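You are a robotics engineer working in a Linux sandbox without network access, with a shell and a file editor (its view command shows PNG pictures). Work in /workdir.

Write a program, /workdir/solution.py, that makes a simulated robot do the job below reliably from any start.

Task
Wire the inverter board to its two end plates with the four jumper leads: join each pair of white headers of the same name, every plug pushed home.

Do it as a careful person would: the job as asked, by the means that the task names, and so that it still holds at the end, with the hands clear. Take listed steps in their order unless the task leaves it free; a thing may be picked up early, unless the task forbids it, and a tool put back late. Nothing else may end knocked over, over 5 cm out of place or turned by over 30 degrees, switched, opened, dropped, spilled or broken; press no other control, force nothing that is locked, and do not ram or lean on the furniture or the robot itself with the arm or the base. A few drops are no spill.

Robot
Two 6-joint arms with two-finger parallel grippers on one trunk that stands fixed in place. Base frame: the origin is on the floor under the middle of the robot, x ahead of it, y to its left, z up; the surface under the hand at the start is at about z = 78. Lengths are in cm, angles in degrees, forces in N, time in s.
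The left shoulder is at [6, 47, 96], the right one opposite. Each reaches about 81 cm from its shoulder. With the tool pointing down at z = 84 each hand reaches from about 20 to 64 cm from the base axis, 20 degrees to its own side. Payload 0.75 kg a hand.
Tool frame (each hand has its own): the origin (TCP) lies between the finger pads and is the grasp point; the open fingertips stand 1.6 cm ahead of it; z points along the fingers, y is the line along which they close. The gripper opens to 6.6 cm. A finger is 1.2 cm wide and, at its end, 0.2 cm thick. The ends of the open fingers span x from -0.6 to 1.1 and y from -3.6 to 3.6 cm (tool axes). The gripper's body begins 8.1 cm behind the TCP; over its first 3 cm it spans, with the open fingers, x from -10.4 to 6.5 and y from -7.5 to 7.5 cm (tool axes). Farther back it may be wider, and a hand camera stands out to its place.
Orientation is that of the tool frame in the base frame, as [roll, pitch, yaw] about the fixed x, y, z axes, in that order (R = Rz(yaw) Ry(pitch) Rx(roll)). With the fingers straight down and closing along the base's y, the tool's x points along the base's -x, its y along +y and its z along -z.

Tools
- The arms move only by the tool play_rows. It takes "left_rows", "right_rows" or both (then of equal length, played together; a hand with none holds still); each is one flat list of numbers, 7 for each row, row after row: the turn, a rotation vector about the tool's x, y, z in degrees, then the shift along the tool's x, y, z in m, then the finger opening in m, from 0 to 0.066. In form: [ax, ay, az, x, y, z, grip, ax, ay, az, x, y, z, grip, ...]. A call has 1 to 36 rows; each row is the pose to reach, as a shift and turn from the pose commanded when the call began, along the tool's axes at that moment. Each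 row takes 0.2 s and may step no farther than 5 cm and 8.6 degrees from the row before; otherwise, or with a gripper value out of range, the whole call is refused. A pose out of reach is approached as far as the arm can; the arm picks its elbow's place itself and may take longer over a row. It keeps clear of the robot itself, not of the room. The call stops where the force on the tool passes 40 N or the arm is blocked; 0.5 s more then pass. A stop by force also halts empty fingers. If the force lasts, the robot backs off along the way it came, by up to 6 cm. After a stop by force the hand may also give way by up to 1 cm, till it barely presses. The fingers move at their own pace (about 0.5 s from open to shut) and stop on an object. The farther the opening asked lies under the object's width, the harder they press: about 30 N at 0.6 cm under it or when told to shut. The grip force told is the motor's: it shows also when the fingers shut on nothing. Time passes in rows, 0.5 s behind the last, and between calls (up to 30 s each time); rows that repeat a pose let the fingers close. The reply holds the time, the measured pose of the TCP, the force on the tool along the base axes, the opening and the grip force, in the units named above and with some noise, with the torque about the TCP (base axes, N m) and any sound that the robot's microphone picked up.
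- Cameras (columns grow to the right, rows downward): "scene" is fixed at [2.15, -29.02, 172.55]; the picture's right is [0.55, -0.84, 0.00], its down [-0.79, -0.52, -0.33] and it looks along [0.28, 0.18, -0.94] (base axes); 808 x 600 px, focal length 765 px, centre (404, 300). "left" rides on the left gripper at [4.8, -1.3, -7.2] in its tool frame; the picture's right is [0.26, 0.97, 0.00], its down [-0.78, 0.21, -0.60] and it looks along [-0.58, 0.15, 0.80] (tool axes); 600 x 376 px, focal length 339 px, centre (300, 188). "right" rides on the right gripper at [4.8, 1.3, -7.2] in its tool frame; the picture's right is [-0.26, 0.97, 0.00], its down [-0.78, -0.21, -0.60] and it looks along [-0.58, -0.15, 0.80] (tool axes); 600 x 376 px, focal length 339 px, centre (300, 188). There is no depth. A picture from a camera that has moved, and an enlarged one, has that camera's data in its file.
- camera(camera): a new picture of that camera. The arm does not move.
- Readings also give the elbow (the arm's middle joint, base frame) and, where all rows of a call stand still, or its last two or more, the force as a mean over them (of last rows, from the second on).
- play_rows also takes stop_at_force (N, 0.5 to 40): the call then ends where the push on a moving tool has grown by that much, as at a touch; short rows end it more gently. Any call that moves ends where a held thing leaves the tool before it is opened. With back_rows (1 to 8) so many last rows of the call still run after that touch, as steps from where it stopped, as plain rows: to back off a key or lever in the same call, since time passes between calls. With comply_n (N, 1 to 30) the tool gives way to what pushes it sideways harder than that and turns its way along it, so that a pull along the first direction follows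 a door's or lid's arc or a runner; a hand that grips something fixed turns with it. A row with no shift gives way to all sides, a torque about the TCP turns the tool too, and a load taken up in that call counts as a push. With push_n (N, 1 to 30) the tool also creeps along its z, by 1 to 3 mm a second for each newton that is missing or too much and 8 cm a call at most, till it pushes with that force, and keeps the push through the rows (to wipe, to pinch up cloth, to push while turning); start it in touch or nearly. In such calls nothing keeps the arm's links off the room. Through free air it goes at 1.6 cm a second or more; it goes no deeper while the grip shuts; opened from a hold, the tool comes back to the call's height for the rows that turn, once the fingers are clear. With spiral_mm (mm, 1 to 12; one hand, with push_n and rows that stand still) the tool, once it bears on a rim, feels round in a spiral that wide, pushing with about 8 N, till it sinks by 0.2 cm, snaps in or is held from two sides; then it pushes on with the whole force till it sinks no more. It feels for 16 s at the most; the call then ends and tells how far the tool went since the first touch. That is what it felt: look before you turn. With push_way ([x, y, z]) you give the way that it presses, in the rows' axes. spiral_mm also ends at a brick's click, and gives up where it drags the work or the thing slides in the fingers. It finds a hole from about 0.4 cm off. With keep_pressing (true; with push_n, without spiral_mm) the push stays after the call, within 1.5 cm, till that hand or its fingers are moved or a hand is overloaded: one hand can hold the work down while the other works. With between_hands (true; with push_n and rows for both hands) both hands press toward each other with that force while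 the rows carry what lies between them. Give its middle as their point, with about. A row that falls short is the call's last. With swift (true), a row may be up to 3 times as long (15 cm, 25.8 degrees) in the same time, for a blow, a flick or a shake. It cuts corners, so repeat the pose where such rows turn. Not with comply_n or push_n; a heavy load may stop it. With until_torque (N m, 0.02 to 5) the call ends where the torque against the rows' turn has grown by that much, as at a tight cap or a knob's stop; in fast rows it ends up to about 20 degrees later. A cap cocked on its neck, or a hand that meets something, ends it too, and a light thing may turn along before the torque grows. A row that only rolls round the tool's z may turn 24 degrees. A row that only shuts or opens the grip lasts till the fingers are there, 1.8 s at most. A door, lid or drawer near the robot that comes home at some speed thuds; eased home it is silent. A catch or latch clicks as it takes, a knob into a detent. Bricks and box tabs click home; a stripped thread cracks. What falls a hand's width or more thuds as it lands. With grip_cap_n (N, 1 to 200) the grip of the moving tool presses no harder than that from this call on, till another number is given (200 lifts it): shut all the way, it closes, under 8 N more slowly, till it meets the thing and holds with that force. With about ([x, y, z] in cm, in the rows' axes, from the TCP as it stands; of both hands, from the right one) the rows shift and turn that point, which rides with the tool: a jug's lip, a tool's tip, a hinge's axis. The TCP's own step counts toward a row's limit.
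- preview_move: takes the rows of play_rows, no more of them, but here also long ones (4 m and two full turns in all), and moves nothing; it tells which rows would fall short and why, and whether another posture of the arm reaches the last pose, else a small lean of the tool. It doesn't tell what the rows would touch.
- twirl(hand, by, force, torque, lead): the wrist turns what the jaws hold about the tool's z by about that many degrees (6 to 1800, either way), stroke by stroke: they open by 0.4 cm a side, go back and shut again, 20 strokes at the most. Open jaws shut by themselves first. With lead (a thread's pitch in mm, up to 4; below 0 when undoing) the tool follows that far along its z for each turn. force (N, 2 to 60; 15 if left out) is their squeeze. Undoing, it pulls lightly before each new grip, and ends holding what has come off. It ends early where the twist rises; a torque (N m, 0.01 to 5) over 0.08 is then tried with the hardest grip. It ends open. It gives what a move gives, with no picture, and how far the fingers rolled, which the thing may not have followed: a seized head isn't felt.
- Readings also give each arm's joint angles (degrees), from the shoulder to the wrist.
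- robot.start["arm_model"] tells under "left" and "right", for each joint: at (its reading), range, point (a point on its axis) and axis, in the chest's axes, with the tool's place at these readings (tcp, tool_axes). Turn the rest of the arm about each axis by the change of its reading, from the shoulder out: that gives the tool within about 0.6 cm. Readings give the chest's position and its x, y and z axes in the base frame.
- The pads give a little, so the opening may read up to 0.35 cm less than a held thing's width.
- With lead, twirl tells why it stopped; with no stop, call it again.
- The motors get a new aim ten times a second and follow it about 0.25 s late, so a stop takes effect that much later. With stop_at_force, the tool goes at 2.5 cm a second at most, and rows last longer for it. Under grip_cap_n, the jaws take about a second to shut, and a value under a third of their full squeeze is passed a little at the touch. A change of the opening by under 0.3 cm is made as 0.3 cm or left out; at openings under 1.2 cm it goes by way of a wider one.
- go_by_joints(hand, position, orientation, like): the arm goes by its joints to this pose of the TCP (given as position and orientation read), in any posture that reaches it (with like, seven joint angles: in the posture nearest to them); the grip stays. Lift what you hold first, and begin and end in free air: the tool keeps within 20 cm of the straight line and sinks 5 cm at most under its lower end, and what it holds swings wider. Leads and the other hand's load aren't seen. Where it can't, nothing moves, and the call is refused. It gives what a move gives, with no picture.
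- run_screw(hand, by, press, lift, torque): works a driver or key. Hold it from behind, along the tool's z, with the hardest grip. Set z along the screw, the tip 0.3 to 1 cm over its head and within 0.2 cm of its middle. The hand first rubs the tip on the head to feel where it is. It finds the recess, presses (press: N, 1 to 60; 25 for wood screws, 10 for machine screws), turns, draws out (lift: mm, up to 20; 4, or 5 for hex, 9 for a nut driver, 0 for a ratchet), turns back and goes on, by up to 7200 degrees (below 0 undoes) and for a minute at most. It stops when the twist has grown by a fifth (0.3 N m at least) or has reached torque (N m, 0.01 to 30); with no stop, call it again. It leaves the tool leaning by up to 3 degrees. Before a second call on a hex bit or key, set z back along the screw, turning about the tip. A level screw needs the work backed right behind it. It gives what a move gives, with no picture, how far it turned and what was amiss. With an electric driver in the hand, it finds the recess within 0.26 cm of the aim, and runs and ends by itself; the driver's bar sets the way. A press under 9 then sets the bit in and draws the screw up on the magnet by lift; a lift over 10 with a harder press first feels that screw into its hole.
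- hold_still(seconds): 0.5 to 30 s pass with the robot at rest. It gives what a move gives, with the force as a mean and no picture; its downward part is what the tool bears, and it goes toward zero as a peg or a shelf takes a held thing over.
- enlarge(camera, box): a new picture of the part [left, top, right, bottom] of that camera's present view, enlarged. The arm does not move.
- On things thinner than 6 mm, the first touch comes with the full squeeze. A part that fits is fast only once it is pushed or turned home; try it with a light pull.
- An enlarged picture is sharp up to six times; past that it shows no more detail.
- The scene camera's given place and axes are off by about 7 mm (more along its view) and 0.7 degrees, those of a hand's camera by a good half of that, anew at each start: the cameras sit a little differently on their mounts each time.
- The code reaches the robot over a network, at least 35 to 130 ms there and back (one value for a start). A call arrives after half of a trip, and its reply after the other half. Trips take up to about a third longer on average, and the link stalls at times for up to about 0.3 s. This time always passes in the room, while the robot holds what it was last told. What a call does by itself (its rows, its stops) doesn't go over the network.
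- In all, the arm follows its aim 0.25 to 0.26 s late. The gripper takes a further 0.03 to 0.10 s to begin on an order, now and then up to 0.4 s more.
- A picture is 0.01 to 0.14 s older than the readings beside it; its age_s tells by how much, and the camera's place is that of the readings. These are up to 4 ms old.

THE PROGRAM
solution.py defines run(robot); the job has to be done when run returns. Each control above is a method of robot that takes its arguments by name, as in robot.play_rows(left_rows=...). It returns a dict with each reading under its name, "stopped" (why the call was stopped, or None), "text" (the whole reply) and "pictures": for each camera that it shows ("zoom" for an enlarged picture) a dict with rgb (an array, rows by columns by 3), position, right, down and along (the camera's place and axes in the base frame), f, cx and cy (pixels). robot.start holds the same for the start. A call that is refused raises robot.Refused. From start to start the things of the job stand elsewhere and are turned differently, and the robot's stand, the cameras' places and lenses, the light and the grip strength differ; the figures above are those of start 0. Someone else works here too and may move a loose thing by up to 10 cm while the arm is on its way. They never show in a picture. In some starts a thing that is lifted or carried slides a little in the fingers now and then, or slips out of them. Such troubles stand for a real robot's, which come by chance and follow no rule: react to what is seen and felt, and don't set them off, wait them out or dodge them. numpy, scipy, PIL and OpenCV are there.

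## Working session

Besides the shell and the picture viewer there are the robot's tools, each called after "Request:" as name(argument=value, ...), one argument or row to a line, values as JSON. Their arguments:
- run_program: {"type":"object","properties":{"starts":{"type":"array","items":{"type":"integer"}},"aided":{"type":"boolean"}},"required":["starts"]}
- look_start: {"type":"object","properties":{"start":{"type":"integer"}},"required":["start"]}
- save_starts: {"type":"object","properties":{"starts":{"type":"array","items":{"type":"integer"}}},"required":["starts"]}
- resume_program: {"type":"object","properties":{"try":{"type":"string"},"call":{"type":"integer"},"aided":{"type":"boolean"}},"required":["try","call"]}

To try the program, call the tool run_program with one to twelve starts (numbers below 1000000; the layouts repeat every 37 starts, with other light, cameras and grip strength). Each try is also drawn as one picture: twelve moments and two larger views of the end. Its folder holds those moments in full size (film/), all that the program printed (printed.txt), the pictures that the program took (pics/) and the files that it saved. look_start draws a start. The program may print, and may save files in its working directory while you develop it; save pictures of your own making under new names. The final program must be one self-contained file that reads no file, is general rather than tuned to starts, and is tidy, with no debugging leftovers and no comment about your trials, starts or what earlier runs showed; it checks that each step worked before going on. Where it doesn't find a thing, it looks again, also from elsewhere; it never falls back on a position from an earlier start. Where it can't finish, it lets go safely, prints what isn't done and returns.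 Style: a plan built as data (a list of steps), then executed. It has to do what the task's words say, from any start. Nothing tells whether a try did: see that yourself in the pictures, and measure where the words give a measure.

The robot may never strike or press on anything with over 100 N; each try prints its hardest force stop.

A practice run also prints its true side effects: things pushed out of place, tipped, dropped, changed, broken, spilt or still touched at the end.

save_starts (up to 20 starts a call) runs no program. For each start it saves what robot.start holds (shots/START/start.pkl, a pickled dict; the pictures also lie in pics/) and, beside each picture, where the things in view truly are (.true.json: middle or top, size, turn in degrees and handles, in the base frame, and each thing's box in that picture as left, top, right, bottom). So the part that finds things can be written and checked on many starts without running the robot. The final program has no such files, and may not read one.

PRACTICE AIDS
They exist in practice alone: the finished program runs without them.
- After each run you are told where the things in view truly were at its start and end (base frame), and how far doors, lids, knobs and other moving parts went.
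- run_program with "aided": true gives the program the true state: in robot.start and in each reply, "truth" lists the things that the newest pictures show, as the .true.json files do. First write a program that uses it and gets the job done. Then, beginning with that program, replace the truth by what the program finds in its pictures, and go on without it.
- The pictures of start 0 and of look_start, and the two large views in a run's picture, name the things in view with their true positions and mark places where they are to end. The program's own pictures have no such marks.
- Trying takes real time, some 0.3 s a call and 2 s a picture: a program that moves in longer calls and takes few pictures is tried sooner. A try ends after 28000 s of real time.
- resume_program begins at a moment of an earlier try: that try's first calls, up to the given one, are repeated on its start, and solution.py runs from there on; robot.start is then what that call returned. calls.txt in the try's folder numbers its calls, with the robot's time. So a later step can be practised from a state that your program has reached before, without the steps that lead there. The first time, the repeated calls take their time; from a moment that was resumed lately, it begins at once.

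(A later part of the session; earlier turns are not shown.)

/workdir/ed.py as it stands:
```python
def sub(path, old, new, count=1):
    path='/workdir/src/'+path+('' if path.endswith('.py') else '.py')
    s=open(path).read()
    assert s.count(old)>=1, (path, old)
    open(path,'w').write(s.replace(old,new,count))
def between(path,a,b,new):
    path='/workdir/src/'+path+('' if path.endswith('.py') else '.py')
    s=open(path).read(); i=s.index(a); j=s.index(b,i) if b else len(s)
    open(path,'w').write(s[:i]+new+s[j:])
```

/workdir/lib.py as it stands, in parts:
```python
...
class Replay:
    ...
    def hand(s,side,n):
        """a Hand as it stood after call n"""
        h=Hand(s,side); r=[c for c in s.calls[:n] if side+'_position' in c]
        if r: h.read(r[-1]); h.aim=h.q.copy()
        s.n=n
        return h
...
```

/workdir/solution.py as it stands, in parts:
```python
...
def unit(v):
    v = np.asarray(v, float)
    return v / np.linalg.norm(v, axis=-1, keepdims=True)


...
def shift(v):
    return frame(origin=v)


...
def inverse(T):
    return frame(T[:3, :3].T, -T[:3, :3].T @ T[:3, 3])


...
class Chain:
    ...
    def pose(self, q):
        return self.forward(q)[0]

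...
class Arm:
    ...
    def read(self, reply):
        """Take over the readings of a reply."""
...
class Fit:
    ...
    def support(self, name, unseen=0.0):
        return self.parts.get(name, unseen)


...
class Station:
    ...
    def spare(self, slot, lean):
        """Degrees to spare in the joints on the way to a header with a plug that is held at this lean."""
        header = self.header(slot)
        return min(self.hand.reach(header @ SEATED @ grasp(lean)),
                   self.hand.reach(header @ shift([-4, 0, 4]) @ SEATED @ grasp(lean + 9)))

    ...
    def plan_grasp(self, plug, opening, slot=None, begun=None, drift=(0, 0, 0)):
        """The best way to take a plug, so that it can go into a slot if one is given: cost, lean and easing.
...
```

```bash
cd /workdir && sed -n 1460,1840p solution.py
```

```text
        starts = [plug.pose @ inverse(SEATED) @ shift(-height * Z) for height in np.arange(0, 0.9, 0.15)]
        socket = max((fit([view], [Part('header', HEADER)], T, reaches=reaches, **tie) for T in starts), key=lambda f: f.merit)
        eye, stripe = place(inverse(socket.pose), [view.eye, place(plug.pose, STRIPE.mean(0))])
        seated = place(SEATED, STRIPE.mean(0))
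        height = (eye + (stripe - eye) * (seated - eye)[0] / (stripe - eye)[0] - seated)[2]
        if min(plug.score, socket.score) > 0.45 and shades[0] < 0.92 * shades[1:].min() and -0.2 < height < 0.9:
            return height, socket.pose
        return None, header

    def grip_in_header(self, slot, height):
        """Take hold of the plug that stands so high in the header last seen."""
        plug = self.take(self.target @ shift(height * Z) @ SEATED, 2.0, slot, socketed(height))
        self.target = plug @ inverse(SEATED) @ shift(-height * Z)
        self.jig = levelled(self.target) @ shift(-SLOTS[slot] * Y)
        self.origin = None

    def lift(self, height):
        self.hand.relax()
        self.carry(shift(height * Z) @ self.hand.pose, pace=0.4)

    def set_in(self, slot, bias):
        """Find a header, and try a few times to set the held plug upright in its mouth."""
        self.target = self.header(slot)
        self.limit_lean()
        self.find_header(slot)
        for _ in range(3):
            tip = self.enter(bias)
            if tip is not None and self.right_plug(tip):
                return
            self.lift(0.9)
        raise Trouble('the plug does not enter the header')

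    def plug_in(self, slot):
        """Put the held plug, which is near the header, into it and see that it is home.

        A bent lead topples when it is put down, so the plug stays in the fingers from one try to the next.
        """
        bias = np.zeros(3)
        for tries_left in reversed(range(ENTRIES)):
            try:
                self.set_in(slot, bias)
                break
            except Trouble as trouble:
                if self.held is None or not tries_left:
                    raise
                print(f'header {slot + 1}: {trouble}; trying again')
                self.lift(1.6)
        self.plugged[slot], self.origin = False, None
        self.plugged[slot] = self.push_in()
        self.let_go()
        self.jig = levelled(self.target) @ shift(-SLOTS[slot] * Y)
        self.seat(slot)

    def seat(self, slot):
        """With the hand before the header: see that its plug is home, and push it again if it is not."""
        for pushes_left in 3, 2, 1, 0:
            for reach in 0.6, 1.5, 3.0:
                height, self.target = self.see_seat(self.target, reach)
                self.hand.retreat(2.0)
                if height is not None:
                    break
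            if height is None or height < HOME or not pushes_left:
                break
            self.plugged[slot] = False
            self.grip_in_header(slot, height)
            self.limit_lean()
            self.see_mating()
            self.plugged[slot] = self.push_in()
            self.let_go()
        if height is None and not self.plugged[slot]:
            del self.plugged[slot]
            raise Trouble('the plug has not stayed in the header')
        self.plugged[slot] = height is None or height < HOME

    def revisit(self, slot):
        """Go to a header whose plug may not be home, and see to it."""
        self.target = self.header(slot)
        self.travel(self.target @ SEATED @ grasp(46) @ shift(-5 * Z), 2.0)
        self.target = self.see_seat(self.target, 3.0)[1]
        self.seat(slot)

    def inspect(self):
        """Look along this side's headers; gives the slots whose plugs are not seen to be home."""
        for veer, slant in FACINGS:
            jig = self.face_headers(veer, slant)[1]
            if jig is not None:
                heights = {slot: self.see_seat(jig @ shift(SLOTS[slot] * Y), 0.6)[0] for slot in self.slots if slot in self.plugged}
                return [slot for slot, height in heights.items() if height is None or height > HOME]
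        raise Trouble('the headers are not where they were seen')

    def pull_out(self, slot):
        """Take a plug out of its header again."""
        hand = self.hand
        self.target = self.header(slot)
        self.grip_in_header(slot, 0.0)
        tool, flat = hand.pose, self.header(slot) @ frame(axes_from(Z, hand.sign * Y), [-8, 6 * hand.sign, 0.5 - RIM])
        straight = [(0, 0, force) for force in (*PUSHES, 32)]
        pulls = straight[:4] + [(*sway, 19) for sway in SWAYS] + straight[4:]
        with contextlib.suppress(Stopped):
            for force in pulls:
                hand.bear(shift(0.6 * Z) @ tool, np.array(force, float), place(self.held, PIVOT), 3)
                if hand.heard('pop') or hand.pose[2, 3] - tool[2, 3] > 1.5:
                    break
        if not hand.heard('pop') and (hand.width < 0.55 or hand.pose[2, 3] - tool[2, 3] < 1.5):
            self.let_go()
            raise Trouble('the plug does not come out')
        del self.plugged[slot]
        self.origin = flat @ grasp(40) @ inverse(hand.fingers), flat
        self.carry(shift(3 * Z) @ tool)
        self.see_held()

    # ---- the two ends of a lead

    def hide_plugged(self, view, jig):
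        """Keep the plugs that are in their headers from being taken for free ones."""
        for slot in self.plugged:
            view.hide(place(jig @ shift(SLOTS[slot] * Y) @ SEATED, np.vstack([PLUG_BODY, PLUG_NOSE])))

    def see_leads(self, slots, ahead, aside):
        """The loose leads before the side of the jig that has these slots, in the jig's frame."""
        self.stand_by(ahead, aside if slots == self.slots else 18)
        area = place(self.jig, list(itertools.product(range(-16, 3, 2), range(-38, 39, 2), [-RIM])))
        view = self.hand.scan(area, 3)
        found = fit_jig(view, self.jig, slots, 3.0, self.plugged)
        if len(found.slots) < 5 or found.score < 0.7:
            found = max([found, *self.jig_fits(view, slots)], key=lambda f: f.score)
        if len(found.slots) < 4 or found.score < 0.45:
            raise Trouble('the jig was not found')
        self.hide_plugged(view, found.pose)
        return find_leads(view, found.pose)

    def grasp_cost(self, plug, opening, slot=None):
        """The cost of taking a plug (jig's frame), were it a little farther off than it was seen."""
        plug = self.jig @ plug
        return self.plan_grasp(shift(1.2 * unit(plug[:3, 3] - self.hand.chain.points[0]) * [1, 1, 0]) @ plug, opening, slot)[0]

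    def better_place(self, plug, others, slot):
        """The best place to drag a lead to by this plug, for taking it from there: cost and pose."""
        options = [(np.inf, None)]
        for veer, far in itertools.product((-24, -12, 0, 12, 24), (2, 6, 10, 14, 18)):
            T = turn_about(place(plug, -WIRE * Z), Z, veer) @ plug @ shift(far * Z)
            if -13.5 < T[0, 3] < -4.5 and abs(T[1, 3]) < 30:
                crowded = max(0, 2.4 - np.linalg.norm(others - T[:2, 3], axis=1).min())
                options.append((self.grasp_cost(T, 2.2, slot) + 0.04 * far + abs(veer) / 40 + 3 * crowded, T))
        return min(options, key=lambda option: option[0])

    def choose_plug(self, leads, pair, count):
        """The best plug to begin with, if it can be of the count leads that lie farthest to the pair's side.

        Gives its lead, its pose, the opening that fits round it, its slot, and where it has to be dragged first,
        if at all. A lead's outer plug goes to the end plate, its inner one to the board.
        """
        sign, options = np.sign(SLOTS[pair[0]]), []
        for rank, lead in enumerate(sorted(leads, key=lambda lead: -sign * lead.wire[:, 1].mean())):
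            others = np.vstack([other.course for other in leads if other is not lead] + [[[99, 99]]])
            apart = np.linalg.norm(lead.course[:, None] - others, axis=2).min(1)
            for plug in lead.plugs:
                inner, awkward = int(plug[1, 2] * sign < 0), plug[1, 2] * self.hand.sign < 0
                body = place(plug, -0.6 * Z)
                off_plate = np.linalg.norm(body - np.clip(body, *FIXTURES[1]))
                free = min(np.linalg.norm(others - body[:2], axis=1).min(), off_plate - 0.2)
                opening = float(np.clip(2 * free - 1.0, 1.6, 2.2))
                crossing = np.linalg.norm(lead.course[apart < 0.35] - plug[:2, 3], axis=1).min(initial=30)
                failures = sum(gap(plug, T)[0] < 1.5 for T in self.tried)
                cost = (10 * bool(lead.under) + 4 * max(0, 1.7 - free) + 8 / (crossing + 3) + 4 * awkward
                        + 8 * max(0, 1.4 - off_plate) + 2.5 * failures
                        - 0.03 * plug[0, 3] + 30 * (plug[2, 0] < 0.55) + 25 * (rank >= count))
                direct = self.grasp_cost(plug, opening, pair[inner]) + 2.5 * failures
                options.append((cost + direct, lead, plug, opening, pair[inner], None))
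                if direct > 1.5 and rank < count:
                    there, T = self.better_place(plug, others, pair[inner])
                    cost += 0.7 + there + self.grasp_cost(plug, opening)
                    options.append((cost, lead, plug, opening, pair[inner], T))
        cost, *choice = min(options, key=lambda option: option[0], default=[np.inf])
        if cost == np.inf:
            raise Trouble('no loose lead was found within reach')
        return choice

    def drag(self, plug, T):
        """Draw the lead that is held by this plug along the bench, till the plug is at T; both in the jig's frame."""
        hand = self.hand
        tool = self.jig @ T @ inverse(self.jig @ plug) @ hand.pose
        self.carry(shift(1.5 * Z) @ hand.pose)
        self.carry(shift(1.5 * Z) @ tool, pace=1.5)
        self.carry(shift(0.4 * Z) @ tool)
        self.let_go()

    def stand_lead(self, slot, other, height):
        """Hold the lead up before its header, leaning toward the other one, and lower it till its far plug stands."""
        hand, header, toward = self.hand, self.header(slot), np.sign(SLOTS[other] - SLOTS[slot])

        def over(height, lean):
            return header @ shift([-7, 0, height]) @ turn(X, -lean * toward) @ SEATED @ inverse(self.held)

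        lean = next((lean for lean in (25, 18, 12) if hand.reach(over(13, lean)) > 3), 6)
        height = next((h for h in range(height, 13, -2) if hand.reach(over(h, lean)) > 3), 13)
        tip = place(hand.pose, hand.TIP)
        out = np.array([min(tip[0], header[0, 3] - 9), tip[1], tip[2] + 1])
        self.carry(over(height, lean), [out, [out[0], out[1], header[2, 3] + height]], pace=2.0)
        if height > 13:
            hand.wait(1.0)
            self.carry(over(13, lean))
        hand.renew_aim()
        hand.wait(1.0)
        self.carry(over(6, 0.6 * lean))

    def first_end(self, pair, count, standpoint, patient):
        """Take a loose lead, stand its far plug in front of the jig and put its near plug into a header of the pair."""
        for _ in range(4):
            leads = self.see_leads(side_slots(SLOTS[pair[0]]), *standpoint)
            lead, plug, opening, slot, better = self.choose_plug(leads, pair, count)
            if lead.under and patient:
                raise Covered('a lead of the other side lies on top')
            neighbours = [inverse(plug) @ T for each in leads for T in each.plugs if 0.5 < gap(T, plug)[0] < 8]
            self.tried.append(plug)
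            self.take(self.jig @ plug, opening, slot if better is None else None, WIRED_PLUG, neighbours)
            if better is None:
                break
            self.drag(plug, better)
        else:
            raise Trouble('the lead does not come within reach')
        self.see_held()
        self.carry(shift(2 * Z) @ self.hand.pose)
        self.stand_lead(slot, sum(pair) - slot, 13)
        self.plug_in(slot)
        self.tried.clear()

    def stand_again(self, slot, other):
        """Draw a lead's first plug, so that its far plug can be stood anew, and put it in again."""
        self.pull_out(slot)
        self.carry(shift(12 * Z) @ self.hand.pose, pace=1.5)
        self.stand_lead(slot, other, 21)
        self.plug_in(slot)

    def find_free_end(self, slot, first):
        """The pose of the plug at the other end of the wire that rises from header first toward this slot."""
        hand, toward = self.hand, np.sign(SLOTS[slot] - SLOTS[first])
        rests = usual_rests(first, toward)
        for rest, veer, slant, distance in SEARCHES:
            vantage = hand.vantage((self.jig @ rests[rest])[:3, 3], place(turn(Z, veer * toward), X), slant, distance)
            if hand.reach(vantage) < 3:
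                continue
            self.travel(vantage, OPEN)
            view = hand.look()
            seen = fit_jig(view, self.jig, side_slots(SLOTS[first]), 3.0, self.plugged)
            jig = seen.pose if len(seen.slots) >= 3 and seen.score > 0.6 else self.jig
            self.hide_plugged(view, jig)
            for usual in jig @ rests[rest], jig @ rests[1 - rest]:
                for spot in standing_spots(view, usual):
                    near = hand.look(spot, 3.5)
                    found = find_standing(near, spot, usual)
                    if found is None:
                        continue
                    plug = inverse(jig) @ found.pose
                    off_boards = plug[0, 3] < -0.8 or abs(plug[1, 3]) > 20
                    if found.score > 0.68 and found.support('stripe') > 0.6 and plug[2, 2] < -0.2 and off_boards:
                        return self.jig @ plug
        raise Astray("the lead's free plug was not found before the jig")

    def second_end(self, slot, first):
        """Put the free plug of the lead that is in header first into this one."""
        plug = self.find_free_end(slot, first)
        if self.plan_grasp(plug, 2.1, slot)[0] == np.inf:
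            raise Astray("the lead's free plug is out of reach")
        taken = self.take(plug, 2.1, slot)
        if taken[2, 2] > -0.12:
            self.let_go()
            raise Astray("the plug lies flat, so it may be another lead's")
        self.jig = shift(offset(plug, taken)[:3]) @ self.jig
        self.see_held()
        self.carry(shift(3 * Z) @ self.hand.pose)
        self.plug_in(slot)


# ---------------------------------------------------------------- the job

SIDES = 'left', 'right'
ROUNDS = 3      # runs through the plan
TRIES = 3       # at one step in each round
STANDPOINTS = (-11.5, 36), (-14, 27), (-9, 42), (-7, 20)        # for the look at the leads, in the jig's frame

# Each step: what is done, on which side, and for which of that side's two leads.
PLAN = [('survey', 'left'), ('survey', 'right'),
        ('first_end', 'left', 0), ('second_end', 'left', 0), ('first_end', 'left', 1), ('second_end', 'left', 1),
        ('first_end', 'right', 0), ('second_end', 'right', 0), ('first_end', 'right', 1), ('second_end', 'right', 1),
        ('inspect', 'right'), ('inspect', 'left')]


class Job:
    """The steps of the plan. Each does only what is still missing, with one hand while the other keeps clear."""

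    def __init__(self, robot):
        self.robot, self.pairs, self.plugged = robot, {}, {}
        self.stations = {side: Station(Hand(robot, side), self.pairs, self.plugged) for side in SIDES}
        self.busy = list(self.stations.values())    # the hands that have not drawn back
        self.round = 0
        self.troubles = []                          # of the present step

    def turn_to(self, station):
        for other in self.busy:
            if other is not station:
                other.withdraw()
        self.busy = [station] if station else []
        return station

    def nearest(self, slot):
        """The hand to work at a header: that of its side, unless the other reaches it much better."""
        own, other = sorted(self.stations.values(), key=lambda station: slot not in station.slots)
        spare = [-1 if station.jig is None else max(station.spare(slot, 33), station.spare(slot, 44)) for station in (own, other)]
        return other if spare[0] < min(12, spare[1] - 5) else own

    def survey(self, side):
        if side not in self.pairs:
            station = self.turn_to(self.stations[side])
            station.find_jig()
            station.read_labels()

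    def first_end(self, side, number):
        begun = [any(slot in self.plugged for slot in pair) for pair in self.pairs[side]]
        if not begun[number]:
            standpoint = STANDPOINTS[(self.round + len(self.troubles)) % len(STANDPOINTS)]
            own, other = sorted(self.stations.values(), key=lambda station: station.hand.side != side)
            helped = self.round > 0 and len(self.troubles) == 1 and other.jig is not None
            station = self.turn_to(other if helped else own)
            station.first_end(self.pairs[side][number], begun.count(False), standpoint, patient=self.round == 0)

    def second_end(self, side, number):
        self.first_end(side, number)
        first, slot = sorted(self.pairs[side][number], key=lambda slot: slot not in self.plugged)
        if slot not in self.plugged:
            if self.troubles and (isinstance(self.troubles[-1], Astray) or len(self.troubles) == 2):
                self.turn_to(self.nearest(first)).stand_again(first, slot)
            self.turn_to(self.nearest(slot)).second_end(slot, first)

    def inspect(self, side):
        for slot in self.turn_to(self.stations[side]).inspect():
            self.turn_to(self.nearest(slot)).revisit(slot)

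    def attempt(self, action, *what):
        """Do one step, beginning it afresh after a trouble; tells whether it is done."""
        self.troubles = []
        while len(self.troubles) < TRIES and not any(isinstance(trouble, Covered) for trouble in self.troubles):
            try:
                with troubles_only(self.robot):
                    for station in self.busy if self.troubles else ():
                        station.back_off()
                    getattr(self, action)(*what)
                return True
            except Trouble as trouble:
                print(f'{action} {what}: {trouble}')
                self.troubles.append(trouble)
        self.turn_to(None)
        return False

    def undone(self):
        unread = [f'the headers on the {side} were not told apart' for side in SIDES if side not in self.pairs]
        return unread + [f'header {slot + 1} from the left has no plug that is home'
                         for slot in range(len(SLOTS)) if not self.plugged.get(slot)]


def run(robot):
    job = Job(robot)
    for job.round in range(ROUNDS):
        held_up = set()
        for action, side, *number in PLAN:
            if side not in held_up and not job.attempt(action, side, *number):
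                held_up.add(side)
        if not job.undone():
            break
    job.turn_to(None)
    for text in job.undone():
        print('not done:', text)
```

```bash
cd /workdir && awk 'length>126{print FILENAME": "FNR": "$0}' src/[1-8]*.py; grep -n -A3 "best = max(fits, key=lambda f: f.merit)$" src/72_take.py; grep -n "SWAYS =" src/*.py
```

```text
src/40_hand.py: 76:         ways = [shift(distance * unit(way)) @ self.pose for way in (-self.pose[:3, 2], Z - self.pose[:3, 2] + home, Z + 2 * home)]
src/72_take.py: 38:             starts = [nudge(plug, np.r_[ray * depth, ray * np.radians(roll)]) for depth in (-1.3, 0, 1.3) for roll in (-8, 0, 8)]
src/72_take.py: 53:             if best.score > 0.6 and (best.support('stripe', 1.0) > 0.5 or min(best.support('body'), best.support('nose')) > 0.8):
src/74_plug.py: 84:         DBG('tip', place(inverse(self.target) @ held.pose, NOSE_TIP), show(inverse(self.target) @ held.pose @ inverse(SEATED))[3:], header.score, round(self.held_lean()), hand.force)
src/74_plug.py: 131:                 self.push([min(tip[0] + 0.15 * short[0], 0.03), 0, -0.1], [force * short[0], (force + 0.7) * short[1], -0.7], rows=3)
src/74_plug.py: 183:         socket = max((fit([view], [Part('header', HEADER)], T, reaches=reaches, **tie) for T in starts), key=lambda f: f.merit)
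src/74_plug.py: 270:                 heights = {slot: self.see_seat(jig @ shift(SLOTS[slot] * Y), 0.6)[0] for slot in self.slots if slot in self.plugged}
src/76_ends.py: 26:         return self.plan_grasp(shift(1.2 * unit(plug[:3, 3] - self.hand.chain.points[0]) * [1, 1, 0]) @ plug, opening, slot)[0]
src/80_plan.py: 37:         spare = [-1 if station.jig is None else max(station.spare(slot, 33), station.spare(slot, 44)) for station in (own, other)]
43:        best = max(fits, key=lambda f: f.merit)
44-        DBG('plug', view, shape, best, inverse(plug) @ best.pose)
45-        return best
46-
--
68:            best = max(fits, key=lambda f: f.merit)
69-            DBG('held', view, PLUG, best, inverse(plug) @ best.pose)
70-            if best.score > least and best.support('stripe') > 0.6:
71-                self.held = inverse(view.tool) @ best.pose
src/70_station.py:11:SWAYS = (0, -4), (3, 0), (0, 4), (-6, 0)           # sideways forces that free a plug that sticks
```

```bash
cd /workdir && cat > tmp/e.py <<'EOF'
from ed import sub
sub('40_hand', """        ways = [shift(distance * unit(way)) @ self.pose for way in (-self.pose[:3, 2], Z - self.pose[:3, 2] + home, Z + 2 * home)]
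""", """        back = -self.pose[:3, 2]
        ways = [shift(distance * unit(way)) @ self.pose for way in (back, back + Z + home, Z + 2 * home)]
""")
sub('72_take', """for depth in (-1.3, 0, 1.3) for roll in (-8, 0, 8)]""", """
                      for depth in (-1.3, 0, 1.3) for roll in (-8, 0, 8)]""")
sub('72_take', """np.radians(roll)]) 
""", """np.radians(roll)])
""")
sub('72_take', """            if best.score > 0.6 and (best.support('stripe', 1.0) > 0.5 or min(best.support('body'), best.support('nose')) > 0.8):
""", """            whole = min(best.support('body'), best.support('nose')) > 0.8
            if best.score > 0.6 and (best.support('stripe', 1.0) > 0.5 or whole):
""")
sub('72_take', """        best = max(fits, key=lambda f: f.merit)
        DBG('plug', view, shape, best, inverse(plug) @ best.pose)
        return best
""", """        best = max(fits, key=lambda f: f.merit)  # dev
        DBG('plug', view, shape, best, inverse(plug) @ best.pose)
        return max(fits, key=lambda f: f.merit)
""")
sub('74_plug', """0, -0.1], [force * short[0], (force + 0.7) * short[1], -0.7], rows=3)""", """0, -0.1],
                          [force * short[0], (force + 0.7) * short[1], -0.7], rows=3)""")
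sub('74_plug', """reaches=reaches, **tie) for T in starts), key=lambda f: f.merit)
        eye""", """reaches=reaches, **tie) for T in starts),
                     key=lambda f: f.merit)
        eye""")
sub('74_plug', """0.6)[0] for slot in self.slots if slot in self.plugged}""", """0.6)[0]
                           for slot in self.slots if slot in self.plugged}""")
sub('76_ends', """        return self.plan_grasp(shift(1.2 * unit(plug[:3, 3] - self.hand.chain.points[0]) * [1, 1, 0]) @ plug, opening, slot)[0]
""", """        outward = unit(plug[:3, 3] - self.hand.chain.points[0]) * [1, 1, 0]
        return self.plan_grasp(shift(1.2 * outward) @ plug, opening, slot)[0]
""")
sub('80_plan', """station.spare(slot, 44)) for station in (own, other)]""", """station.spare(slot, 44))
                 for station in (own, other)]""")
sub('70_station', "(-6, 0)           # side", "(-6, 0)            # side")
EOF
PYTHONPATH=. python3 tmp/e.py; python3 clean.py; grep -n -i -E "DBG|# dev|truth|open\(|pickle|start [0-9]|trial" solution.py; grep -n " $" solution.py | head; python3 -c "import ast;ast.parse(open('solution.py').read())" && cp solution.py tmp/solution_056.py
```

```text
unused [('survey', 1778)]
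unknown set()
1838 lines; long: []
```

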